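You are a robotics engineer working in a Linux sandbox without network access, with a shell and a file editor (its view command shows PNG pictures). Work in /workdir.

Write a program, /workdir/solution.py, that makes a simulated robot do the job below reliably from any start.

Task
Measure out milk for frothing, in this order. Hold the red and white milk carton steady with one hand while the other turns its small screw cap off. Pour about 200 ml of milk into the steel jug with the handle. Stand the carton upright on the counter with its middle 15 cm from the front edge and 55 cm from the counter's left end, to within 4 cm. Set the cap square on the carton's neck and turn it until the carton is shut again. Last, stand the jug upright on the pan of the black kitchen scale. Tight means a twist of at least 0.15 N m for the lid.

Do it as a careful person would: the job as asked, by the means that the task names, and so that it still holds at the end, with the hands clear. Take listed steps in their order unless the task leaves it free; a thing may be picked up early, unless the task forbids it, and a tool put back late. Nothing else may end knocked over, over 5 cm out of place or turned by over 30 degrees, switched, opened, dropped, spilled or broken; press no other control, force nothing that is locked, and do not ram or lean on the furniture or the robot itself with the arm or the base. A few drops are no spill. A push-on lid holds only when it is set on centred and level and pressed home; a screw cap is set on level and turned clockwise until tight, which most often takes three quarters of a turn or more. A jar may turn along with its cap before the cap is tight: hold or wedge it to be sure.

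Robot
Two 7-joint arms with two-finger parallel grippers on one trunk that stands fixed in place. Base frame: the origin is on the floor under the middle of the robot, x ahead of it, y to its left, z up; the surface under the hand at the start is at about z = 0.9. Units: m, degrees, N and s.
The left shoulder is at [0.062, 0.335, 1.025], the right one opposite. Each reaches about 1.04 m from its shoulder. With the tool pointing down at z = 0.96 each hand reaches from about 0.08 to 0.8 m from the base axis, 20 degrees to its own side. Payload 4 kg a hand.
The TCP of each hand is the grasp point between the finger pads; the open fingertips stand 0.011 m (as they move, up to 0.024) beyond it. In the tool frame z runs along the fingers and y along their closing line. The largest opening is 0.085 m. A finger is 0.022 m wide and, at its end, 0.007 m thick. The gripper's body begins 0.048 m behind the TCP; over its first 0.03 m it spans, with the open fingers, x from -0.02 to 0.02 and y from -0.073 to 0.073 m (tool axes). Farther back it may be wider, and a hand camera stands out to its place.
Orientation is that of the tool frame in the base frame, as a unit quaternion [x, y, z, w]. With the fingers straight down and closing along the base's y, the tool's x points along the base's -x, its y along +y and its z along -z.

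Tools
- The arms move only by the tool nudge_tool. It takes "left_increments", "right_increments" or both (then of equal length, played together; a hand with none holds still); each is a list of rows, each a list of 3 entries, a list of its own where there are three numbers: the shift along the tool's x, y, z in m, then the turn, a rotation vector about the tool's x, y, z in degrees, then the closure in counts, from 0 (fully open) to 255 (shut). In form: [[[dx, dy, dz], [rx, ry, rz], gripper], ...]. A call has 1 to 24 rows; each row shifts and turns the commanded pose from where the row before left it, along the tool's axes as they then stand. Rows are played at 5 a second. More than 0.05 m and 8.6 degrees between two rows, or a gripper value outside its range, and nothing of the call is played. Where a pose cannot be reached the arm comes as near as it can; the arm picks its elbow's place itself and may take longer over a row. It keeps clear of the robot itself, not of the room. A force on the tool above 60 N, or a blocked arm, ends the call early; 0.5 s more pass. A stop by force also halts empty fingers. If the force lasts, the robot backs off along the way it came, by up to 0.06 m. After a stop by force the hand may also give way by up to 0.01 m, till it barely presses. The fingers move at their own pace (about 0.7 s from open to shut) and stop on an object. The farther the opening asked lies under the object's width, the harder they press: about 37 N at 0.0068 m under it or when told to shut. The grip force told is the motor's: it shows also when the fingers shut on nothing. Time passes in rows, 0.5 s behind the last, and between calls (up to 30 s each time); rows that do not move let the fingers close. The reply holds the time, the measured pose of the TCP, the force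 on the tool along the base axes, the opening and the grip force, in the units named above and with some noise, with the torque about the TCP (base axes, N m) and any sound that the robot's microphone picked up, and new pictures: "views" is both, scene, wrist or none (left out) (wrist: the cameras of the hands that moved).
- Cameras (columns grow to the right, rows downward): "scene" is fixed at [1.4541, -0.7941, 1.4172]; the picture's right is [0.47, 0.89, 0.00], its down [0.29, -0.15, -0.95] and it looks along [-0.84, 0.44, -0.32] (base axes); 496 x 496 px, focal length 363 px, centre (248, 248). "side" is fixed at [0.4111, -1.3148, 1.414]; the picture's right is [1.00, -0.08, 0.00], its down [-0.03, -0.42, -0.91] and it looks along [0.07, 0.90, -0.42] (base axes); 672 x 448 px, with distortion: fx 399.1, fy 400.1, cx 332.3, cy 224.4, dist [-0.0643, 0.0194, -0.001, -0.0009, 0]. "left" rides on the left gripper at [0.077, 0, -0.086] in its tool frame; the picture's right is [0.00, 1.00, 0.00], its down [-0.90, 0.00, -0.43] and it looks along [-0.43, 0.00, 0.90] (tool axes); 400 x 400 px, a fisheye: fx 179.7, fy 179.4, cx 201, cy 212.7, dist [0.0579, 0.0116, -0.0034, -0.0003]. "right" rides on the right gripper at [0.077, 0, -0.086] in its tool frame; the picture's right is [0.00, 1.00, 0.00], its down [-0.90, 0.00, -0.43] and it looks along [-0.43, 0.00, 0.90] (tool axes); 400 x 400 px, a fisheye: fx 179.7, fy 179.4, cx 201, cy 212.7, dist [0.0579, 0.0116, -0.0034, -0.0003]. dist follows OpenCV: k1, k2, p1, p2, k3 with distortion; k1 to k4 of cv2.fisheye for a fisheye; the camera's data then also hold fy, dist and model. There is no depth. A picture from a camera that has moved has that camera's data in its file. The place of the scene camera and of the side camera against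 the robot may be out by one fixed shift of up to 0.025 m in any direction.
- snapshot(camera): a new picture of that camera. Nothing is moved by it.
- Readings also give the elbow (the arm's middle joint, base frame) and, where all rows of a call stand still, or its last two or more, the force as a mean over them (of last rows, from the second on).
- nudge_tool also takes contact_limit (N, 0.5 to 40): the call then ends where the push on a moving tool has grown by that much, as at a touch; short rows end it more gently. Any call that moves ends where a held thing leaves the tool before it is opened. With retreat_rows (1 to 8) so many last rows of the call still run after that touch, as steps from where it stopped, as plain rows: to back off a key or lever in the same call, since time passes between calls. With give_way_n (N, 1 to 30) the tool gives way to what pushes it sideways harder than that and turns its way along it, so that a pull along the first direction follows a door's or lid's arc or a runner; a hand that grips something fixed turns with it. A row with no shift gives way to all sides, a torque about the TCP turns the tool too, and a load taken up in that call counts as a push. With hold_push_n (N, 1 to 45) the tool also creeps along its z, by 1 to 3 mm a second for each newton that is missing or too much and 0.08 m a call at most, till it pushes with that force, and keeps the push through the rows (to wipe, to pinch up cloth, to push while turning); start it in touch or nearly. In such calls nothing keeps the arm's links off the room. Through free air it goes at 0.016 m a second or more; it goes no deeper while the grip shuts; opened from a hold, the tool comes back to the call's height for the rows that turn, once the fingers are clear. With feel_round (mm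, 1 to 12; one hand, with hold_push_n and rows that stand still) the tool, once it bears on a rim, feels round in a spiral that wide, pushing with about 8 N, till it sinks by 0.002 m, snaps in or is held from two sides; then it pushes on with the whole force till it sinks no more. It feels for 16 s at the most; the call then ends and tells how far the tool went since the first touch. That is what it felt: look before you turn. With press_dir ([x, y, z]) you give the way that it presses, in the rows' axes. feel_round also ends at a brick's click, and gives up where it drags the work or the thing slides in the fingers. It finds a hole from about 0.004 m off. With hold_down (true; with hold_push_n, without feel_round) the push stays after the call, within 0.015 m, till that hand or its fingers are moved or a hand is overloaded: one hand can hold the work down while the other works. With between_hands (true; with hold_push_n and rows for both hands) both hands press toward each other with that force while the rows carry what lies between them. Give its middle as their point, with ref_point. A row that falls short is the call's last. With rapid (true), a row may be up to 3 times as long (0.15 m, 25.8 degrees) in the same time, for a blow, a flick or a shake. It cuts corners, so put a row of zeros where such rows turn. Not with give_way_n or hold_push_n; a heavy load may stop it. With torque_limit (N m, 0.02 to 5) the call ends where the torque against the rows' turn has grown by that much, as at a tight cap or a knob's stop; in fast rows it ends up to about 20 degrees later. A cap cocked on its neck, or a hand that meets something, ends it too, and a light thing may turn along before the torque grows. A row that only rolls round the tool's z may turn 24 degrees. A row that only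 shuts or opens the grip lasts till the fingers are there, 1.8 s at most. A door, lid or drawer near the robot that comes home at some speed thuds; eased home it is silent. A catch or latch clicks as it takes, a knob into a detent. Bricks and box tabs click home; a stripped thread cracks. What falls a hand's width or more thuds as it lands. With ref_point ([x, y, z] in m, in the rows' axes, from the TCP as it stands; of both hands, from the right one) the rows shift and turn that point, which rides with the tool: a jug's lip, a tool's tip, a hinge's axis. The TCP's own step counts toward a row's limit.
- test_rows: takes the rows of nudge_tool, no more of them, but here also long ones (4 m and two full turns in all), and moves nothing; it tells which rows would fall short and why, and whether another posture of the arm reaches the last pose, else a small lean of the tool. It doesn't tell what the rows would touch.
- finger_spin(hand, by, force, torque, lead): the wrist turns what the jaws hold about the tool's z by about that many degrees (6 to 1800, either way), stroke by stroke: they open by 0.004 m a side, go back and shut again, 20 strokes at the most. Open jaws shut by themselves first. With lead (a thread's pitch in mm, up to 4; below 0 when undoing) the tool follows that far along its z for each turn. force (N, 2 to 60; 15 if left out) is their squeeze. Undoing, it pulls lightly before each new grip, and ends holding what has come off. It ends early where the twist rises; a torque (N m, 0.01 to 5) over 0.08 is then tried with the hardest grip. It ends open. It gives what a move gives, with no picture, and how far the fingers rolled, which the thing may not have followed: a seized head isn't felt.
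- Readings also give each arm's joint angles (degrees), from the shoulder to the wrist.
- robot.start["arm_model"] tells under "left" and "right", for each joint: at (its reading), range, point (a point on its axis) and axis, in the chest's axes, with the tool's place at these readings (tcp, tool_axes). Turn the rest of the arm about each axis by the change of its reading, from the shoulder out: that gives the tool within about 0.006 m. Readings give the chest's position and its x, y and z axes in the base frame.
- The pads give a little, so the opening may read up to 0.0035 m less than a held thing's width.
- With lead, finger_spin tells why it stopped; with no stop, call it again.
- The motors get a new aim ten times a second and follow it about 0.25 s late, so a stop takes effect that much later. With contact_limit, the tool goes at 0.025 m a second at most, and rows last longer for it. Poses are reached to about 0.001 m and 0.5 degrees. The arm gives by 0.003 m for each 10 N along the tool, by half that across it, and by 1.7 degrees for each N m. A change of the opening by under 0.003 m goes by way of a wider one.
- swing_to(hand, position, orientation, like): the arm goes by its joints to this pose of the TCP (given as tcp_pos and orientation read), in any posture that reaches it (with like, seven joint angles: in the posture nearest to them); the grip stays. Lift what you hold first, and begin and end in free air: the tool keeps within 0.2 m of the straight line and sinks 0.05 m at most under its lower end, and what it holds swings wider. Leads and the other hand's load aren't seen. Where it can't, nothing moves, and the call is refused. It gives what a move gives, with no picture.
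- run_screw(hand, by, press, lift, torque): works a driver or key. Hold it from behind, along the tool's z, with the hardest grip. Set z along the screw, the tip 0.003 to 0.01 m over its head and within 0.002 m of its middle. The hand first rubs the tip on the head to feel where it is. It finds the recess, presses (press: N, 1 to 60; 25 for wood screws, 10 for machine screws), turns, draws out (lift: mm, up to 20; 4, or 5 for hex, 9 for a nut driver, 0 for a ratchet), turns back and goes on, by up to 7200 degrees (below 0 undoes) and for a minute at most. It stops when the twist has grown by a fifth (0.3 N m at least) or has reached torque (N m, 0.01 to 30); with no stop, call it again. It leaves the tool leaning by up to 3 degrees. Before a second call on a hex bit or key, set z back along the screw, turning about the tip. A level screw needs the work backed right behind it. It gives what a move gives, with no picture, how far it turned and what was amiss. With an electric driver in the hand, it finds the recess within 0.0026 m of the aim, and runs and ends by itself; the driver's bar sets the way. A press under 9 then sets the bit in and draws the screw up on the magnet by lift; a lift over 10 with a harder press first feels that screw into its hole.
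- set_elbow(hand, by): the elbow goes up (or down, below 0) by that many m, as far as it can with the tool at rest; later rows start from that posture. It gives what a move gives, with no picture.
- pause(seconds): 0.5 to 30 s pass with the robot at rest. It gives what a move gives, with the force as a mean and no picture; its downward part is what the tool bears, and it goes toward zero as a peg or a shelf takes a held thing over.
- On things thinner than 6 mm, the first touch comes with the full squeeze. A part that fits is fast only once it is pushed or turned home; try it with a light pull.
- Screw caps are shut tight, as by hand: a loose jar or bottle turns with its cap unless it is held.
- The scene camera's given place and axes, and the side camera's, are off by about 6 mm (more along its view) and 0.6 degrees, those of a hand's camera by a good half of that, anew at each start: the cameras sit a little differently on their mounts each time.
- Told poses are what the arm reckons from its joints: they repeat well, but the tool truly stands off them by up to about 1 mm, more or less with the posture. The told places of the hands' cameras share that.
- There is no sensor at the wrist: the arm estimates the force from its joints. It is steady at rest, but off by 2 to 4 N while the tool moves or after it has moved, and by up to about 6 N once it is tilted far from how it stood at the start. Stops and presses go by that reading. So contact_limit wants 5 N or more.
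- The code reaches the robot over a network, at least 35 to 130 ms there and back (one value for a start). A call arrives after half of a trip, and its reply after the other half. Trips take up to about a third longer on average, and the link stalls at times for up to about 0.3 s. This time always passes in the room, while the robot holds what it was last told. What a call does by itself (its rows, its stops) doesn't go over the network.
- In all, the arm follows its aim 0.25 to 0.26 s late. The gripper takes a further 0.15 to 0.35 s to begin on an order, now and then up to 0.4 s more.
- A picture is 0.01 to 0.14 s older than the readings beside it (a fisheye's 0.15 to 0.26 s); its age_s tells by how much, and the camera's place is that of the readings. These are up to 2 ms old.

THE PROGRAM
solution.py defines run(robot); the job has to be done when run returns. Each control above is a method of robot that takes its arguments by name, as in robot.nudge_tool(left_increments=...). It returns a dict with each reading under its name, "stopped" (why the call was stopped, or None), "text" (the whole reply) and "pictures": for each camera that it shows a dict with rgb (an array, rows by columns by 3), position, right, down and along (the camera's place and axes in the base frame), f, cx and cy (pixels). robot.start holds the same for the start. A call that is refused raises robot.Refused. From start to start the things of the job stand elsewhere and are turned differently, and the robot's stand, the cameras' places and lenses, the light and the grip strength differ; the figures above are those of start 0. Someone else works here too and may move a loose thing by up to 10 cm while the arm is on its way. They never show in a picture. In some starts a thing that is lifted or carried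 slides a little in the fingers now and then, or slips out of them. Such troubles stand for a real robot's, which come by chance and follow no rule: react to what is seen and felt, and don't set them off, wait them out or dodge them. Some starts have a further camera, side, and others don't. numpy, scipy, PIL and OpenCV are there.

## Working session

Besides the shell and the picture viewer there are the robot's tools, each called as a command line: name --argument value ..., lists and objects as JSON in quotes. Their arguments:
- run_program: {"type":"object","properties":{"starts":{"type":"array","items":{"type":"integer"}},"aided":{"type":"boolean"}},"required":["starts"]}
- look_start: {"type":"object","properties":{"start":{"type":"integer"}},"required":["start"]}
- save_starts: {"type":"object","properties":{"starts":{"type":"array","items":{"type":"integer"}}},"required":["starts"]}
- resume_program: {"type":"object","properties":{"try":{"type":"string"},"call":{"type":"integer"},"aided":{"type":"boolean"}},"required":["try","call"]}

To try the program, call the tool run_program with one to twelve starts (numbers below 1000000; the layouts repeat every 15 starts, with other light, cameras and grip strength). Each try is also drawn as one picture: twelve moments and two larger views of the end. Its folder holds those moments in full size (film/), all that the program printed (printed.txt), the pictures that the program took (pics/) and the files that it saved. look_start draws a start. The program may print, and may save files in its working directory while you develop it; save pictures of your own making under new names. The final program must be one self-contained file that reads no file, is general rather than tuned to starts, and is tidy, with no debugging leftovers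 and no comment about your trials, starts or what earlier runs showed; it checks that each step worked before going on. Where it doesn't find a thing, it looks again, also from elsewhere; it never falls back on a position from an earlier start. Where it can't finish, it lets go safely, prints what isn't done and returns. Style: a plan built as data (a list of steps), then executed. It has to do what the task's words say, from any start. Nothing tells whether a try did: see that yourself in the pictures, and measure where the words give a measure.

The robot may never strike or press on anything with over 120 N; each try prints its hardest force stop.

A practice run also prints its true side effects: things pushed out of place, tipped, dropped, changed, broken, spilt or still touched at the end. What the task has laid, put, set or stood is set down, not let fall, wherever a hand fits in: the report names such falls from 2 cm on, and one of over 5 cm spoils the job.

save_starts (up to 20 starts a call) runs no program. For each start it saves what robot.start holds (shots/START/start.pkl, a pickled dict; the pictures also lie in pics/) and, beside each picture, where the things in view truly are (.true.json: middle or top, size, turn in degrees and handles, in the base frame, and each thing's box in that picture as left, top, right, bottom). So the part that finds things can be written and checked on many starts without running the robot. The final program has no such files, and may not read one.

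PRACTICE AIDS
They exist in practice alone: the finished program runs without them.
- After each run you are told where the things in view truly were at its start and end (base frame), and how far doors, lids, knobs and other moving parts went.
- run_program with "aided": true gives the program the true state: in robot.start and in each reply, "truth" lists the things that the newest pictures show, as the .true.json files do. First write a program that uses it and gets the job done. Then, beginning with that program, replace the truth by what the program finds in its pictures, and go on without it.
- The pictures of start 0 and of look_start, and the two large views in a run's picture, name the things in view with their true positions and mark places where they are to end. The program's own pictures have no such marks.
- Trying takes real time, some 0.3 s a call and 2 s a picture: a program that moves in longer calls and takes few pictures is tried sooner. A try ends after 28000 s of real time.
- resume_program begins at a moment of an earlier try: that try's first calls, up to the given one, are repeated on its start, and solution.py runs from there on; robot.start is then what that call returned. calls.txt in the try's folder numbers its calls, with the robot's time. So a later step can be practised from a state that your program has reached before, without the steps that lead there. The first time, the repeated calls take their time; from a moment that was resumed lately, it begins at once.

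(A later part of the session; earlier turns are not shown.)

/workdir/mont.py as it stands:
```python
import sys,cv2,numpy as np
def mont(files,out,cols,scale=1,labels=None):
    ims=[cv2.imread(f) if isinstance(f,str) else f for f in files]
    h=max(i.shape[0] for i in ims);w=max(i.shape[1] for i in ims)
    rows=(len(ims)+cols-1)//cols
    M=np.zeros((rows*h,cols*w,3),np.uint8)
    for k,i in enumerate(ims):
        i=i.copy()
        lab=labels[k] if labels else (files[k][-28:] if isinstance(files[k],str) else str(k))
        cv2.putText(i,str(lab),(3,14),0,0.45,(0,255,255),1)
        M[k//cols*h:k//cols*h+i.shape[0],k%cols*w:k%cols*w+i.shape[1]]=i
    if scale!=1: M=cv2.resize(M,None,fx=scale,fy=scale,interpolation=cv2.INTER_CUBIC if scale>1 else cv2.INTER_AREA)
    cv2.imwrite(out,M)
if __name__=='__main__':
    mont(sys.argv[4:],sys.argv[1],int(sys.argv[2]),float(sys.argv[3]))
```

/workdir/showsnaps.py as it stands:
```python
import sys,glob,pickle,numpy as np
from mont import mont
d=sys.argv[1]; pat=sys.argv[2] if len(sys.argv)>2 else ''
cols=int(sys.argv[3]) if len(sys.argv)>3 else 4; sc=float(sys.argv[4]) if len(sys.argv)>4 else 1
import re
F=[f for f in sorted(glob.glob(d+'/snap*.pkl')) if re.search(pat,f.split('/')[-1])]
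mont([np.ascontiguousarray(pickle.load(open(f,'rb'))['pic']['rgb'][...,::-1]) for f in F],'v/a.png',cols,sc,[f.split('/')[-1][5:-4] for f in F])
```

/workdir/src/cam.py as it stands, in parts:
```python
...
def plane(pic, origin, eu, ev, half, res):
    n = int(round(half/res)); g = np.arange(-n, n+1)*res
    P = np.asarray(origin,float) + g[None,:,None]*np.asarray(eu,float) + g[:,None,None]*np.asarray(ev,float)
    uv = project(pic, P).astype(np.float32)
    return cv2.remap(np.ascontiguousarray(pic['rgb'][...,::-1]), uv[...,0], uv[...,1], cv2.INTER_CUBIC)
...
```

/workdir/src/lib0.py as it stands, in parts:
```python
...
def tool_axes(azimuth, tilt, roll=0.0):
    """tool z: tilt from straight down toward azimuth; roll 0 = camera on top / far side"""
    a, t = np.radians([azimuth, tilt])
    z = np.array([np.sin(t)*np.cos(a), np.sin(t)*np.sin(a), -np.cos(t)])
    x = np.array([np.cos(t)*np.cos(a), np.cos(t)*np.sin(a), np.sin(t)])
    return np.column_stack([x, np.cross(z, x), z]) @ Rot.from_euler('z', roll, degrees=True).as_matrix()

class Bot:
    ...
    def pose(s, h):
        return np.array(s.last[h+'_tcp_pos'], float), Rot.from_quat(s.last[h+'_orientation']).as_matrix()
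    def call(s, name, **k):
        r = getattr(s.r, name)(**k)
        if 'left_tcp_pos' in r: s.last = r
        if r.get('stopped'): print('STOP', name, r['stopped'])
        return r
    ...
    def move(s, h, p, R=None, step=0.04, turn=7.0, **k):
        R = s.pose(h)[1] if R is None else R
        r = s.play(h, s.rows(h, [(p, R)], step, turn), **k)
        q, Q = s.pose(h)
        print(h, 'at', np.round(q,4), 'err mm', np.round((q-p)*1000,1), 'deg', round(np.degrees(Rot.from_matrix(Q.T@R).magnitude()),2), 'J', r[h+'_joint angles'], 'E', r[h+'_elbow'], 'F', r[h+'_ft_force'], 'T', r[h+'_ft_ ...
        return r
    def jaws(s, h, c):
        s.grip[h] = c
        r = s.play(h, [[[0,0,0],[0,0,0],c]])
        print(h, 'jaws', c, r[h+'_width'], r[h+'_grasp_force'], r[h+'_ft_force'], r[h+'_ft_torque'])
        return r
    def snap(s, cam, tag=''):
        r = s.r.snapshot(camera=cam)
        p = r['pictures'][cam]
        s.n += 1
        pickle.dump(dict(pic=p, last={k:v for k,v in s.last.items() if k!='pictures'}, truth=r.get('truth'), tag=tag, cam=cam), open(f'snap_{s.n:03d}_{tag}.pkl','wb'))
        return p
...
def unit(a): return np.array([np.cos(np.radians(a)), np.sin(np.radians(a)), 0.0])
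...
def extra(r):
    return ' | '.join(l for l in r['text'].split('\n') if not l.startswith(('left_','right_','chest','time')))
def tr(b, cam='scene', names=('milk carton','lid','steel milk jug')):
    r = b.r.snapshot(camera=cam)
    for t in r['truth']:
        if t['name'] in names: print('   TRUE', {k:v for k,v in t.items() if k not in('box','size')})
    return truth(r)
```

View /workdir/v/a.png

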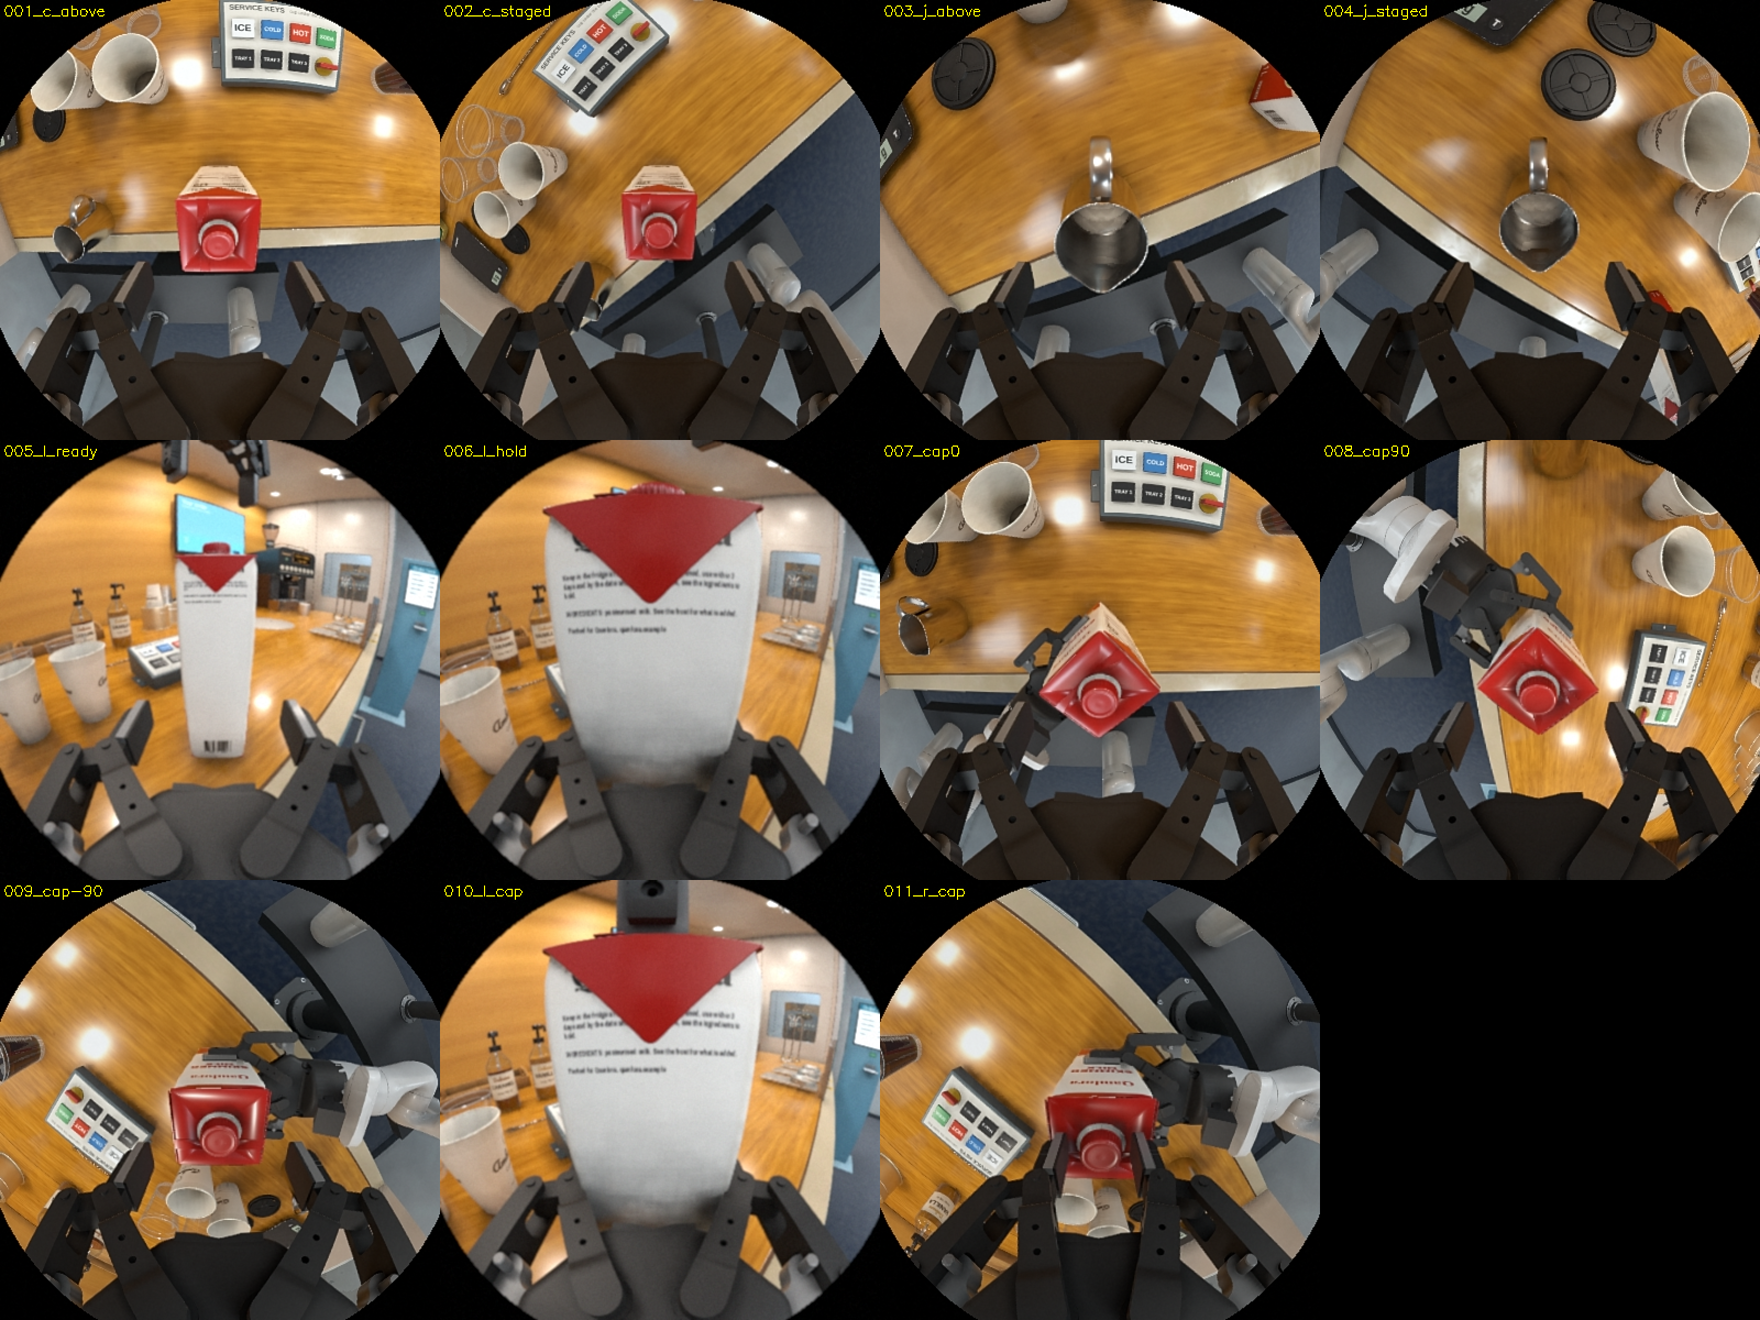

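```bash
cd /workdir; tail -14 runs/005_start9/calls.txt; cat > src/e3.py <<'E'
def run(robot):
    b = Bot(robot); b.grip['left']=255
    C = np.array([0.4895,-0.2798,0])
    b.move('right', C+[0,0,1.17], tool_axes(0,0))
    b.jaws('right', 125)
    b.move('right', C+[0,0,1.15])
    r=b.move('right', C+[0,0,1.125], step=0.002, contact_limit=6); print(extra(r))
    z=b.pose('right')[0][2]
    b.move('right', C+[0,0,z+0.006])
    b.snap('right','r_cap')
    b.jaws('right', 255); b.snap('right','r_capgrip'); b.snap('left','l_capgrip')
    for k in range(3):
        r=b.call('finger_spin', hand='right', by=-360, force=30, lead=-3); print(r['text']); tr(b)
        b.snap('right','r_spin')
        if r['right_grasp_force']>5: break
E
cat src/lib0.py src/e3.py > solution.py
```

```text
36 73.0 s snapshot
37 73.1 s snapshot
38 74.0 s nudge_tool
39 74.1 s snapshot
40 77.2 s nudge_tool
41 77.2 s snapshot
42 82.0 s nudge_tool
43 82.1 s snapshot
44 82.8 s nudge_tool
45 84.2 s nudge_tool
46 85.2 s nudge_tool
47 85.3 s snapshot
48 85.3 s snapshot
49 85.4 s snapshot
```

resume_program --try "005_start9" --call 39 --aided true

```text
start 9: the program ran to its end; ended at 115 s after 12 calls; force stops 0; side effects: milk is still touched; milk/cap is still touched; picture: runs/006_start9/film.png
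truly, at the start (base frame, m): milk carton middle [0.496, -0.271, 1.016], turned -2.0 degrees; steel milk jug middle [0.453, -0.008, 0.955], turned -24.0 degrees; counter front strip top [0.48, -0.3, 0.9], turned -90.0 degrees; kitchen scale pan top [0.768, 0.26, 0.918], turned -90.0 degrees; lid middle [0.496, -0.271, 1.131], turned -2.0 degrees; cup lid middle [0.67, 0.08, 0.906], turned -75.0 degrees
truly, at the end (base frame, m): milk carton middle [0.49, -0.279, 1.016], turned -45.0 degrees; steel milk jug middle [0.535, 0.032, 0.955], turned 40.0 degrees; counter front strip top [0.48, -0.3, 0.9], turned -90.0 degrees; kitchen scale pan top [0.768, 0.26, 0.918], turned -90.0 degrees; lid middle [0.489, -0.279, 1.139], turned -54.0 degrees; left tray key middle [0.705, -0.314, 0.942], slid to -0.0 (shut 0.0, open 0.002); paper cup middle [0.68, -0.16, 0.959], turned -100.0 degrees; middle tray key middle [0.705, -0.358, 0.942], slid to -0.0 (shut 0.0, open 0.002); right tray key middle [0.705, -0.402, 0.942], slid to -0.0 (shut 0.0, open 0.002); ice key middle [0.752, -0.314, 0.955], slid to -0.0 (shut 0.0, open 0.002); pump switch middle [0.704, -0.446, 0.948], turned to 90.0 degrees (shut 0.0, open 90.0); cold water key middle [0.752, -0.358, 0.955], slid to -0.0 (shut 0.0, open 0.002); hot tap key middle [0.752, -0.402, 0.955], slid to -0.0 (shut 0.0, open 0.002); soda key middle [0.752, -0.446, 0.955], slid to -0.0 (shut 0.0, open 0.002); paper cup middle [0.695, -0.045, 0.959], turned -80.0 degrees; plastic cup middle [0.805, -0.15, 0.959], turned -90.0 degrees
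truly, parts that move: left tray key slides from 0 (shut) to 2 (open) mm: -0 at the start, -0 to -0 on the way, -0 at the end; middle tray key slides from 0 (shut) to 2 (open) mm: -0 at the start, -0 to -0 on the way, -0 at the end; right tray key slides from 0 (shut) to 2 (open) mm: -0 at the start, -0 to -0 on the way, -0 at the end; pump switch turns from 0 (shut) to 90 (open) degrees: 90 at the start, 90 to 90 on the way, 90 at the end; ice key slides from 0 (shut) to 2 (open) mm: -0 at the start, -0 to -0 on the way, -0 at the end; cold water key slides from 0 (shut) to 2 (open) mm: -0 at the start, -0 to -0 on the way, -0 at the end; hot tap key slides from 0 (shut) to 2 (open) mm: -0 at the start, -0 to -0 on the way, -0 at the end; soda key slides from 0 (shut) to 2 (open) mm: -0 at the start, -0 to -0 on the way, -0 at the end
 0.  0.5] deg 0.32 J [11.5, 16.7, 7.7, 63.8, -2.2, 99.4, -4.7] E [0.18, -0.3112, 1.428] F [0.8, -0.6, -1.1] T [0.14, 0.03, 0.04] w 0.0852 0.1
right jaws 125 0.0439 0.0 [1.1, -0.3, 0.0] [0.08, 0.02, 0.0]
right at [ 0.4898 -0.2797  1.1501] err mm [0.3 0.1 0.1] deg 0.11 J [11.6, 16.4, 7.4, 68.0, -2.1, 95.7, -4.5] E [0.178, -0.3108, 1.428] F [0.2, -0.8, 2.1] T [0.18, -0.09, 0.08] w 0.0439 0.0
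STOP nudge_tool stopped in row 8 (right hand): the force on the tool changed by as much as was asked; the commanded pose now lies on the row's line, as far along as the tool got
right at [ 0.4897 -0.2797  1.1422] err mm [ 0.2  0.1 17.2] deg 0.0 J [11.5, 16.2, 7.4, 69.7, -2.1, 94.1, -4.5] E [0.1769, -0.3121, 1.429] F [0.3, 0.0, 3.2] T [0.08, 0.06, 0.24] w 0.0439 0.1
right joints allow a turn about the tool's z of: [180.0, -190.0] | stopped in row 8 (right hand): the force on the tool changed by as much as was asked; the commanded pose now lies on the row's line, as far along as the tool got
right at [ 0.4898 -0.2793  1.148 ] err mm [ 0.3  0.5 -0.2] deg 0.11 J [11.6, 16.2, 7.4, 68.6, -2.0, 95.1, -4.5] E [0.1769, -0.3121, 1.429] F [0.0, 0.3, 0.0] T [-0.19, -0.02, 0.08] w 0.0439 0.0
right jaws 255 0.0269 40.6 [-0.4, 0.9, 1.0] [-0.06, -0.07, 0.12]
STOP finger_spin it has come off its thread and is still held
time: 115.0
left_tcp_pos: [0.4904, -0.2797, 1.02]
left_orientation: [0.654, -0.269, 0.653, 0.27]
left_ft_force: [-0.1, -5.5, 0.2]
left_ft_torque: [0.07, 0.37, 0.57]
left_width: 0.0667
left_grasp_force: 39.3
left_joint angles: [61.6, 48.1, 0.1, 107.2, -18.3, -66.3, 7.3]
left_elbow: [0.214, 0.0571, 1.3059]
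right_tcp_pos: [0.4889, -0.279, 1.1558]
right_orientation: [0.081, 0.997, 0.001, -0.002]
right_ft_force: [-0.3, -0.6, -1.1]
right_ft_torque: [0.01, -0.09, 0.04]
right_width: 0.0269
right_grasp_force: 41.3
right_joint angles: [-9.1, 18.4, -24.1, 65.8, 7.3, 97.5, 157.7]
right_elbow: [0.1879, -0.3568, 1.425]
chest position: [0.0001, 0.0001, 1.0249]
chest axes: [[1.0, 0.0, 0.0], [0.0, 1.0, 0.0], [0.0, 0.0, 1.0]]
fingers rolled: -351.0
strokes: 4
stopped: it has come off its thread and is still held
   TRUE {'name': 'milk carton', 'centre': [0.49, -0.279, 1.016], 'yaw': -45.0, 'tilt': 0, 'foot_top_z': [0.9, 1.133]}
   TRUE {'name': 'steel milk jug', 'centre': [0.535, 0.032, 0.955], 'yaw': 40.0, 'tilt': 0, 'foot_top_z': [0.9, 1.01], 'handles': [[0.582, 0.071, 0.97]]}
   TRUE {'name': 'lid', 'centre': [0.489, -0.279, 1.139], 'yaw': -54.0, 'tilt': 1, 'foot_top_z': [1.133, 1.145]}
```

```bash
cd /workdir; cat > src/e4.py <<'E'
def run(robot):
    b = Bot(robot); b.grip['left']=255; b.grip['right']=255
    C = np.array([0.4895,-0.2798,0]); J=np.array([0.52,0.0195,0])
    p,R=b.pose('right')
    b.move('right', p+[0,0,0.025], step=0.01); b.snap('right','neck25')
    b.move('right', p+[0,0,0.06], step=0.02); b.snap('right','neck60')
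    b.move('right', [0.5,-0.28,1.25], tool_axes(90,10))
    b.move('right', [0.5,-0.28,1.25], tool_axes(50,20))
    b.move('right', J+0.035*unit(60)+[0,0,1.20], tool_axes(50,20)); b.snap('right','empty')
    AZ=-25; tip=unit(AZ+90)
    b.move('left', C+[0,0,1.035], step=0.01)
    def at(theta, back, z):
        R=tool_axes(AZ,90,-theta)
        return J-back*tip+[0,0,z]-0.113*R[:,0], R
    b.move('left', *at(0,0.14,1.148), step=0.025)
    b.move('left', *at(25,0.06,1.14), step=0.015, turn=3)
    tr(b)
    for th,z in [(35,1.125),(45,1.10),(50,1.09),(55,1.08),(59,1.075),(63,1.07),(67,1.065)]:
        r=b.move('left', *at(th,0.018,z), step=0.01, turn=1.5, views='wrist'); print(th, extra(r))
        b.snap('right',f'p{th}'); b.snap('left',f'l{th}')
        r=b.call('pause',seconds=2); print(extra(r), r['left_ft_force'], r['left_ft_torque'])
        b.snap('right',f'q{th}')
        print([t for t in r.get('truth',[]) if 'milk' in t['name']])
E
cat src/lib0.py src/e4.py > solution.py; tail -3 runs/006_start9/calls.txt
```

```text
49 115.0 s finger_spin
50 115.1 s snapshot
51 115.1 s snapshot
```

resume_program --try "006_start9" --call 51 --aided true

```text
start 9: the program ran to its end; ended at 161 s after 47 calls; force stops 0; side effects: milk tipped; milk is still touched; milk/cap is still touched; picture: runs/007_start9/film.png
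truly, at the start (base frame, m): milk carton middle [0.496, -0.271, 1.016], turned -2.0 degrees; steel milk jug middle [0.453, -0.008, 0.955], turned -24.0 degrees; counter front strip top [0.48, -0.3, 0.9], turned -90.0 degrees; kitchen scale pan top [0.768, 0.26, 0.918], turned -90.0 degrees; lid middle [0.496, -0.271, 1.131], turned -2.0 degrees; cup lid middle [0.67, 0.08, 0.906], turned -75.0 degrees
truly, at the end (base frame, m): milk carton middle [0.466, -0.094, 1.02], turned -25.0 degrees; steel milk jug middle [0.535, 0.032, 0.955], turned 40.0 degrees; counter front strip top [0.48, -0.3, 0.9], turned -90.0 degrees; kitchen scale pan top [0.768, 0.26, 0.918], turned -90.0 degrees; lid middle [0.542, 0.053, 1.183], turned -179.0 degrees; paper cup middle [0.68, -0.16, 0.959], turned -100.0 degrees; paper cup middle [0.695, -0.045, 0.959], turned -80.0 degrees; cup lid middle [0.67, 0.08, 0.906], turned -75.0 degrees; left tray key middle [0.705, -0.314, 0.942], slid to -0.0 (shut 0.0, open 0.002); kitchen scale tare button middle [0.664, 0.205, 0.919], slid to -0.0 (shut 0.0, open 0.002); plastic cup middle [0.805, -0.15, 0.959], turned -90.0 degrees; middle tray key middle [0.705, -0.358, 0.942], slid to -0.0 (shut 0.0, open 0.002); ice key middle [0.752, -0.314, 0.955], slid to -0.0 (shut 0.0, open 0.002); plastic cup middle [0.82, -0.03, 0.959], turned -40.0 degrees; cup lid middle [0.78, 0.095, 0.906], turned 10.0 degrees; cold water key middle [0.752, -0.358, 0.955], slid to -0.0 (shut 0.0, open 0.002)
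truly, parts that move: left tray key slides from 0 (shut) to 2 (open) mm: -0 at the start, -0 to -0 on the way, -0 at the end; middle tray key slides from 0 (shut) to 2 (open) mm: -0 at the start, -0 to -0 on the way, -0 at the end; right tray key slides from 0 (shut) to 2 (open) mm: -0 at the start, -0 to -0 on the way, -0 at the end; ice key slides from 0 (shut) to 2 (open) mm: -0 at the start, -0 to -0 on the way, -0 at the end; pump switch turns from 0 (shut) to 90 (open) degrees: 90 at the start, 90 to 90 on the way, 90 at the end; cold water key slides from 0 (shut) to 2 (open) mm: -0 at the start, -0 to -0 on the way, -0 at the end; hot tap key slides from 0 (shut) to 2 (open) mm: -0 at the start, -0 to -0 on the way, -0 at the end; soda key slides from 0 (shut) to 2 (open) mm: -0 at the start, -0 to -0 on the way, -0 at the end
t [ 0.4735 -0.0812  1.0149] err mm [ 0.2 -0.5 -0.3] deg 0.48 J [55.3, 45.2, -12.5, 132.3, -38.8, -93.5, -46.3] E [0.2339, 0.0879, 1.3219] F [-0.2, -4.3, -6.5] T [0.31, 0.48, 0.62] w 0.0667 39.8
55 left joints allow a turn about the tool's z of: [200.0, -170.0]
 [-0.1, -4.2, -7.0] [0.27, 0.43, 0.61]
[{'name': 'milk carton', 'centre': [0.471, -0.083, 1.013], 'size': [0.069, 0.069, 0.233], 'yaw': -25.0, 'tilt': 55, 'foot_top_z': [0.917, 1.109]}, {'name': 'steel milk jug', 'centre': [0.535, 0.032, 0.955], 'size': [0.125, 0.086, 0.11], 'yaw': 40.0, 'tilt': 0, 'foot_top_z': [0.9, 1.01], 'handles': [[0.582, 0.071, 0.97]]}]
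left at [ 0.4714 -0.0845  1.0174] err mm [-0.1  0.1  0.6] deg 0.45 J [54.7, 44.2, -14.1, 131.9, -39.5, -92.2, -48.6] E [0.2329, 0.0951, 1.3273] F [0.0, -3.5, -8.5] T [0.17, 0.27, 0.46] w 0.0667 39.7
59 left joints allow a turn about the tool's z of: [200.0, -160.0]
 [0.0, -3.4, -8.1] [0.21, 0.29, 0.48]
[{'name': 'milk carton', 'centre': [0.469, -0.086, 1.015], 'size': [0.069, 0.069, 0.233], 'yaw': -25.0, 'tilt': 59, 'foot_top_z': [0.925, 1.105]}, {'name': 'steel milk jug', 'centre': [0.535, 0.032, 0.955], 'size': [0.125, 0.086, 0.11], 'yaw': 40.0, 'tilt': 0, 'foot_top_z': [0.9, 1.01], 'handles': [[0.582, 0.071, 0.97]]}]
left at [ 0.47   -0.0876  1.018 ] err mm [ 0.2  0.5 -0.7] deg 0.5 J [54.2, 44.9, -14.8, 131.8, -38.7, -93.5, -52.0] E [0.237, 0.093, 1.324] F [0.8, -3.1, -8.5] T [0.15, 0.22, 0.36] w 0.0667 39.4
63 left joints allow a turn about the tool's z of: [200.0, -160.0]
 [0.6, -3.1, -8.6] [0.17, 0.18, 0.42]
[{'name': 'milk carton', 'centre': [0.468, -0.09, 1.016], 'size': [0.069, 0.069, 0.233], 'yaw': -26.0, 'tilt': 63, 'foot_top_z': [0.932, 1.101]}, {'name': 'steel milk jug', 'centre': [0.535, 0.032, 0.955], 'size': [0.125, 0.086, 0.11], 'yaw': 40.0, 'tilt': 0, 'foot_top_z': [0.9, 1.01], 'handles': [[0.582, 0.071, 0.97]]}]
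left at [ 0.4688 -0.0917  1.0212] err mm [ 0.4 -0.6  0.4] deg 0.54 J [53.9, 44.7, -16.4, 130.9, -39.9, -93.5, -55.0] E [0.2378, 0.095, 1.325] F [0.0, -3.5, -7.5] T [0.15, 0.42, 0.44] w 0.0667 40.2
67 left joints allow a turn about the tool's z of: [210.0, -150.0]
 [0.5, -3.4, -7.5] [0.15, 0.44, 0.42]
[{'name': 'milk carton', 'centre': [0.466, -0.094, 1.02], 'size': [0.069, 0.069, 0.233], 'yaw': -25.0, 'tilt': 67, 'foot_top_z': [0.942, 1.097]}, {'name': 'steel milk jug', 'centre': [0.535, 0.032, 0.955], 'size': [0.125, 0.086, 0.11], 'yaw': 40.0, 'tilt': 0, 'foot_top_z': [0.9, 1.01], 'handles': [[0.582, 0.071, 0.97]]}]
```

```bash
cd /workdir; python3 showsnaps.py runs/007_start9 '' 5 1
```

```text
(no output)
```

View /workdir/v/a.png

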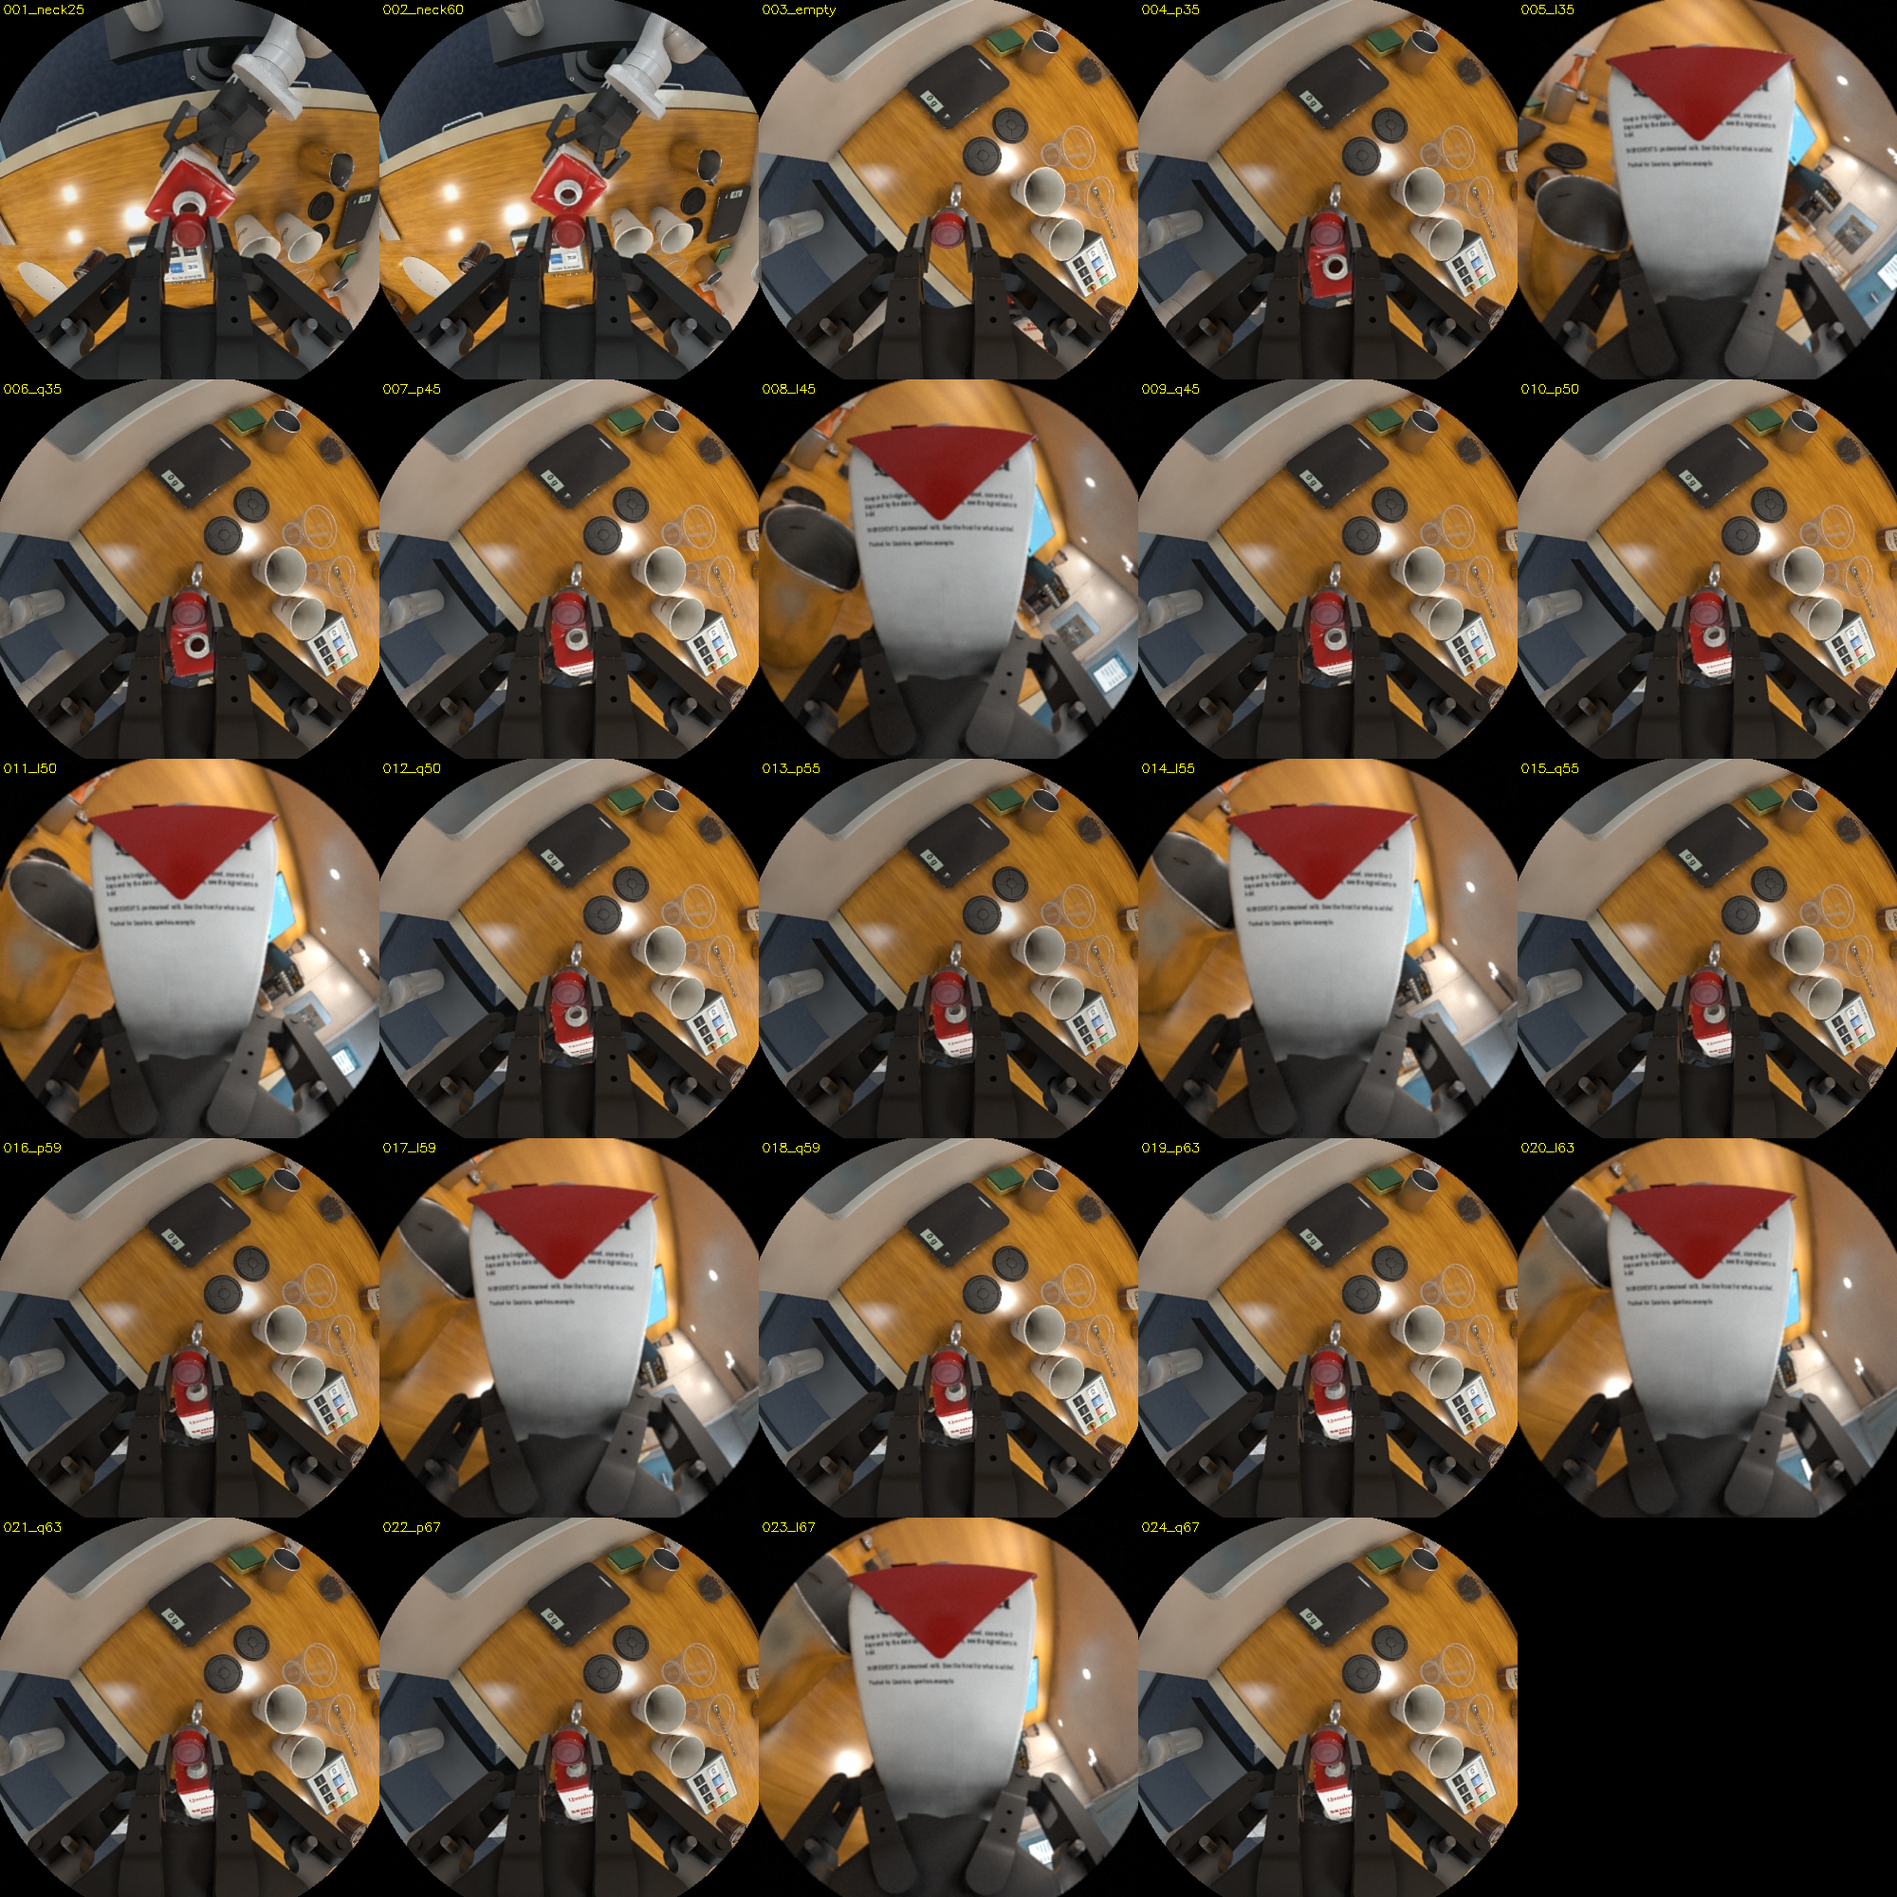

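```bash
cd /workdir; cat > src/e5.py <<'E'
def run(robot):
    b = Bot(robot); b.grip['left']=255; b.grip['right']=255
    J=np.array([0.52,0.0195,0])
    AZ=-25; tip=unit(AZ+90)
    R=tool_axes(65,25); cam=J+0.115*unit(AZ)+0.015*tip+[0,0,1.21]
    p=cam-R@np.array([0.077,0,-0.086])
    b.move('right', p+[0,0,0.07], R)
    b.move('right', p, R); b.snap('right','a67'); b.snap('scene','s67')
    def at(theta, back, z):
        R=tool_axes(AZ,90,-theta)
        return J-back*tip+[0,0,z]-0.113*R[:,0], R
    for th,z in [(70,1.062),(73,1.06),(76,1.058),(79,1.056),(82,1.054)]:
        r=b.move('left', *at(th,0.018,z), step=0.01, turn=1.5); print(th, extra(r))
        b.snap('right',f'p{th}')
        r=b.call('pause',seconds=3); print(extra(r), r['left_ft_force'], r['left_ft_torque'])
        b.snap('right',f'q{th}')
    b.snap('scene','s82')
E
cat src/lib0.py src/e5.py > solution.py; tail -1 runs/007_start9/calls.txt
cat > crop.py <<'E'
import sys,glob,pickle,numpy as np,re
sys.path.insert(0,'src')
from cam import *
from mont import mont
d=sys.argv[1]; pat=sys.argv[2]; P=np.array(eval(sys.argv[3]),float); half=float(sys.argv[4]); cols=int(sys.argv[5])
F=[f for f in sorted(glob.glob(d+'/snap*.pkl')) if re.search(pat,f.split('/')[-1])]
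ims=[]
for f in F:
    p=pickle.load(open(f,'rb'))['pic']; a=P-p['position']; a/=np.linalg.norm(a)
    u=np.cross(a,[0,0,1]); u/=np.linalg.norm(u); v=np.cross(a,u)
    ims.append(plane(p,P,u,v,half,half/170))
mont(ims,'v/a.png',cols,1,[f.split('/')[-1][5:-4] for f in F])
E
```

```text
98 161.0 s snapshot
```

resume_program --try "007_start9" --call 98 --aided true

```text
start 9: the program ran to its end; ended at 188 s after 25 calls; force stops 0; side effects: milk tipped; milk is still touched; milk/cap is still touched; picture: runs/008_start9/film.png
truly, at the start (base frame, m): milk carton middle [0.496, -0.271, 1.016], turned -2.0 degrees; steel milk jug middle [0.453, -0.008, 0.955], turned -24.0 degrees; counter front strip top [0.48, -0.3, 0.9], turned -90.0 degrees; kitchen scale pan top [0.768, 0.26, 0.918], turned -90.0 degrees; lid middle [0.496, -0.271, 1.131], turned -2.0 degrees; cup lid middle [0.67, 0.08, 0.906], turned -75.0 degrees
truly, at the end (base frame, m): milk carton middle [0.463, -0.1, 1.038], turned -25.0 degrees; steel milk jug middle [0.535, 0.032, 0.955], turned 40.0 degrees; counter front strip top [0.48, -0.3, 0.9], turned -90.0 degrees; kitchen scale pan top [0.768, 0.26, 0.918], turned -90.0 degrees; lid middle [0.62, -0.04, 1.084], turned -165.0 degrees; paper cup middle [0.695, -0.045, 0.959], turned -80.0 degrees; paper cup middle [0.68, -0.16, 0.959], turned -100.0 degrees; cup lid middle [0.67, 0.08, 0.906], turned -75.0 degrees; plastic cup middle [0.82, -0.03, 0.959], turned -40.0 degrees; plastic cup middle [0.805, -0.15, 0.959], turned -90.0 degrees; cup lid middle [0.78, 0.095, 0.906], turned 10.0 degrees; kitchen scale tare button middle [0.664, 0.205, 0.919], slid to -0.0 (shut 0.0, open 0.002); left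 tray key middle [0.705, -0.314, 0.942], slid to -0.0 (shut 0.0, open 0.002); ice key middle [0.752, -0.314, 0.955], slid to -0.0 (shut 0.0, open 0.002); middle tray key middle [0.705, -0.358, 0.942], slid to -0.0 (shut 0.0, open 0.002); cold water key middle [0.752, -0.358, 0.955], slid to -0.0 (shut 0.0, open 0.002)
truly, parts that move: left tray key slides from 0 (shut) to 2 (open) mm: -0 at the start, -0 to -0 on the way, -0 at the end; middle tray key slides from 0 (shut) to 2 (open) mm: -0 at the start, -0 to -0 on the way, -0 at the end; right tray key slides from 0 (shut) to 2 (open) mm: -0 at the start, -0 to -0 on the way, -0 at the end; ice key slides from 0 (shut) to 2 (open) mm: -0 at the start, -0 to -0 on the way, -0 at the end; pump switch turns from 0 (shut) to 90 (open) degrees: 90 at the start, 90 to 90 on the way, 90 at the end; cold water key slides from 0 (shut) to 2 (open) mm: -0 at the start, -0 to -0 on the way, -0 at the end; hot tap key slides from 0 (shut) to 2 (open) mm: -0 at the start, -0 to -0 on the way, -0 at the end; soda key slides from 0 (shut) to 2 (open) mm: -0 at the start, -0 to -0 on the way, -0 at the end
right at [ 0.6162 -0.0438  1.1699] err mm [-0.2  2.   0.4] deg 0.32 J [11.0, 32.9, -18.2, 45.2, -6.0, 83.9, 40.1] E [0.284, -0.2922, 1.379] F [-0.4, -0.5, -0.6] T [0.06, -0.05, 0.1] w 0.0269 40.6
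right at [ 0.6169 -0.0466  1.0997] err mm [ 0.5 -0.8  0.2] deg 0.34 J [8.3, 31.8, -19.0, 60.5, -7.1, 70.3, 43.5] E [0.279, -0.3038, 1.3829] F [-0.5, 0.6, -0.7] T [0.01, -0.11, 0.03] w 0.0269 40.6
left at [ 0.4677 -0.093   1.0233] err mm [ 0.2  0.1 -0.1] deg 0.62 J [53.2, 43.9, -17.3, 131.0, -39.7, -92.4, -56.5] E [0.2379, 0.101, 1.33] F [-0.7, -4.0, -7.3] T [0.16, 0.37, 0.63] w 0.0667 39.5
70 left joints allow a turn about the tool's z of: [210.0, -150.0]
 [-0.5, -3.7, -8.0] [0.08, 0.29, 0.57]
left at [ 0.4672 -0.095   1.0276] err mm [ 0.5 -0.2  0.6] deg 0.34 J [53.1, 44.0, -18.2, 130.4, -40.4, -93.2, -59.1] E [0.239, 0.101, 1.3288] F [-0.3, -4.6, -7.7] T [0.08, 0.36, 0.63] w 0.0667 40.0
73 left joints allow a turn about the tool's z of: [220.0, -150.0]
 [-0.1, -4.5, -7.7] [0.06, 0.28, 0.63]
left at [ 0.4663 -0.0963  1.03  ] err mm [ 0.2 -0.1 -0.7] deg 0.3 J [52.5, 43.2, -19.3, 130.2, -40.7, -92.2, -60.7] E [0.2389, 0.1059, 1.3329] F [-1.0, -3.7, -8.1] T [0.11, 0.23, 0.52] w 0.0667 39.8
76 left joints allow a turn about the tool's z of: [220.0, -150.0]
 [-0.7, -4.0, -7.8] [0.1, 0.25, 0.54]
left at [ 0.4656 -0.0979  1.0346] err mm [ 0.1 -0.6  0.2] deg 0.48 J [52.2, 43.2, -20.1, 130.1, -40.7, -93.0, -63.4] E [0.2399, 0.1071, 1.3329] F [-0.2, -4.8, -8.6] T [0.0, 0.07, 0.58] w 0.0667 39.6
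79 left joints allow a turn about the tool's z of: [230.0, -150.0]
 [-0.1, -5.0, -8.7] [-0.03, 0.04, 0.65]
left at [ 0.4648 -0.0974  1.0386] err mm [-0.3  0.8  0.3] deg 0.13 J [51.5, 42.2, -21.2, 130.1, -41.1, -92.0, -65.2] E [0.239, 0.114, 1.338] F [-0.9, -4.7, -7.6] T [-0.02, 0.13, 0.66] w 0.0667 39.6
82 left joints allow a turn about the tool's z of: [240.0, -140.0]
 [-1.4, -4.4, -7.4] [-0.02, 0.1, 0.65]
```

```bash
cd /workdir; python3 crop.py runs/008_start9 '' '[0.52,0.02,1.02]' 0.075 5
```

```text
(no output)
```

View /workdir/v/a.png

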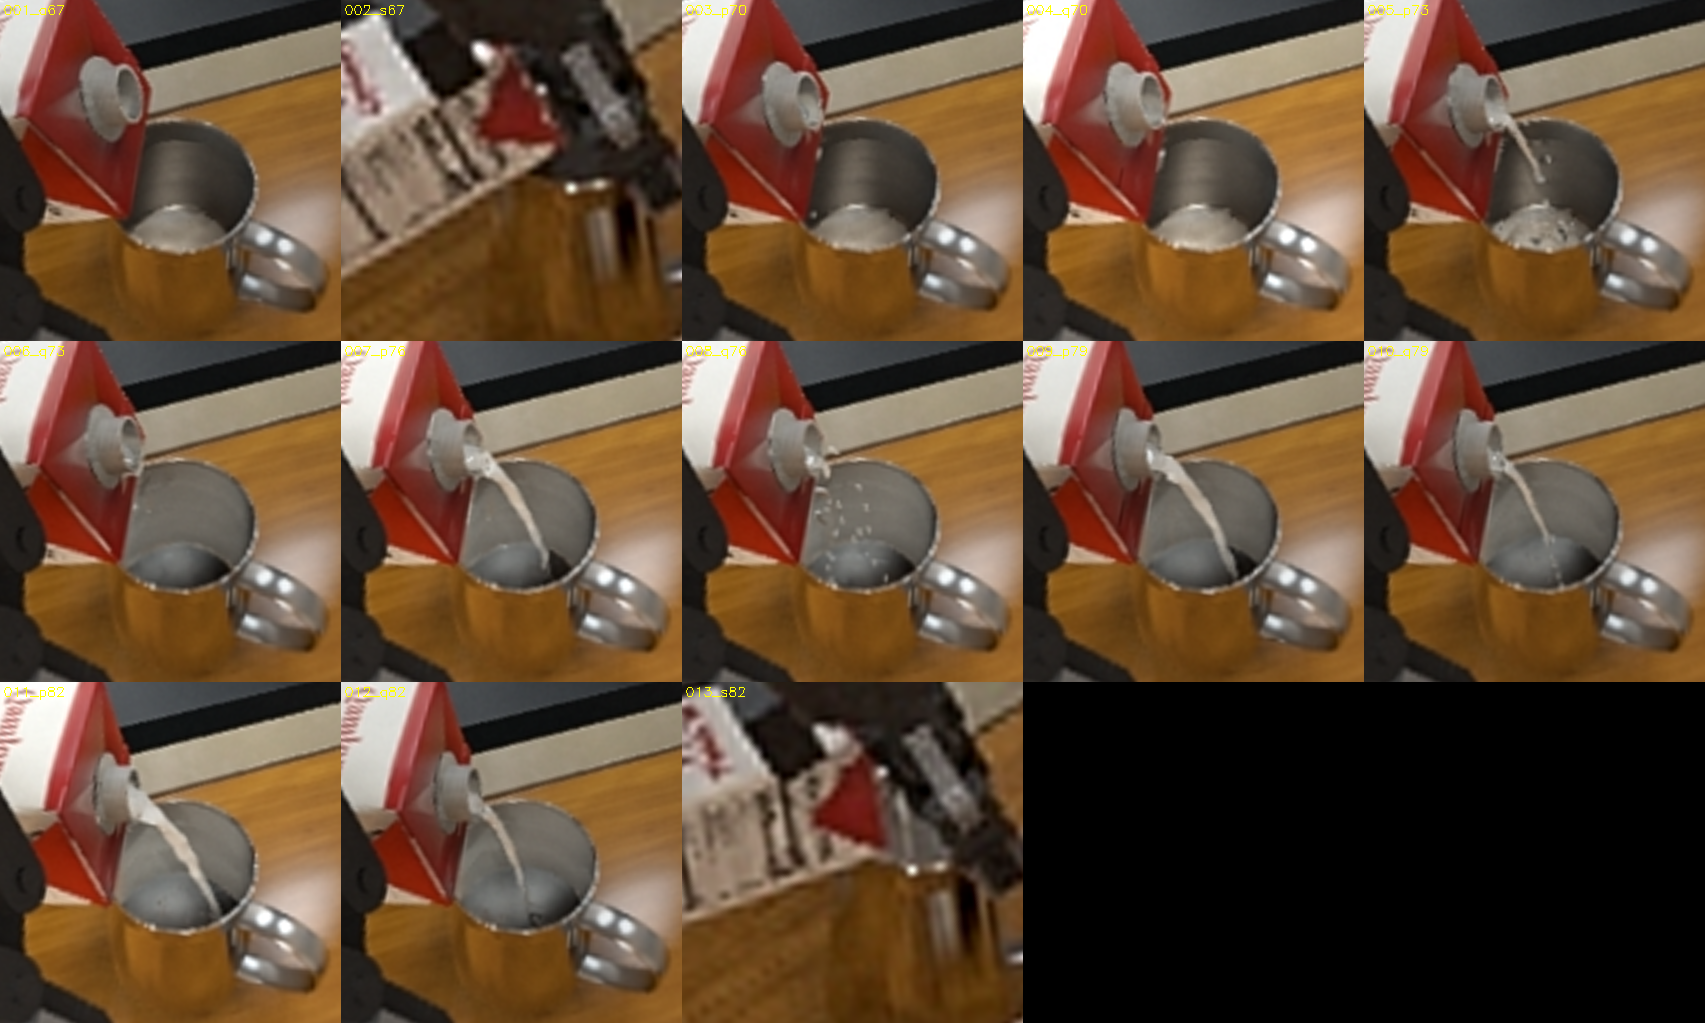

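```bash
cd /workdir; cat > src/e6.py <<'E'
def run(robot):
    b = Bot(robot); b.grip['left']=255; b.grip['right']=255
    J=np.array([0.52,0.0195,0]); C = np.array([0.4895,-0.2798,0]); G=np.array([0.5,-0.2,0])
    AZ=-25; tip=unit(AZ+90)
    def at(theta, back, z):
        R=tool_axes(AZ,90,-theta)
        return J-back*tip+[0,0,z]-0.113*R[:,0], R
    b.call('pause',seconds=4); b.snap('right','q82b')
    b.move('left', *at(68,0.018,1.066), step=0.01, turn=4); b.snap('right','back68')
    b.move('left', *at(50,0.03,1.09), step=0.01, turn=4)
    p,R=b.pose('right'); b.move('right', p+[0,0,0.1])
    b.move('left', *at(0,0.14,1.148), step=0.02, turn=4)
    b.move('left', G+[0,0,1.035], tool_axes(-45,90), step=0.02, turn=4)
    r=b.move('left', G+[0,0,1.0185], step=0.004, contact_limit=8)
    tr(b)
    for n,(cam,R) in enumerate([(J+0.115*unit(AZ)+0.015*tip+[0,0,1.21],tool_axes(65,25)),(J-0.05*unit(45)+[0,0,1.17],tool_axes(45,25)),(J+[0,0,1.17],tool_axes(45,5))]):
        b.move('right', cam-R@np.array([0.077,0,-0.086]), R); b.snap('right',f'level{n}')
    b.move('right', [0.5,-0.05,1.2], tool_axes(45,10))
    b.move('right', G+[0,0,1.2], tool_axes(90,0))
    b.move('right', G+[0,0,1.2], tool_axes(170.7,0)); b.snap('right','neck')
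    off=b.pose('left')[0]-[0.4904, -0.2797, 1.02]
    P=np.array([0.4889, -0.279, 1.1558])+off
    b.move('right', P+[0,0,0.005], step=0.02); b.snap('right','over')
    r=b.move('right', P+[0,0,-0.009], step=0.002, contact_limit=6); print(extra(r)); tr(b,'right')
E
cat src/lib0.py src/e6.py > solution.py; tail -1 runs/008_start9/calls.txt
```

```text
123 188.1 s snapshot
```

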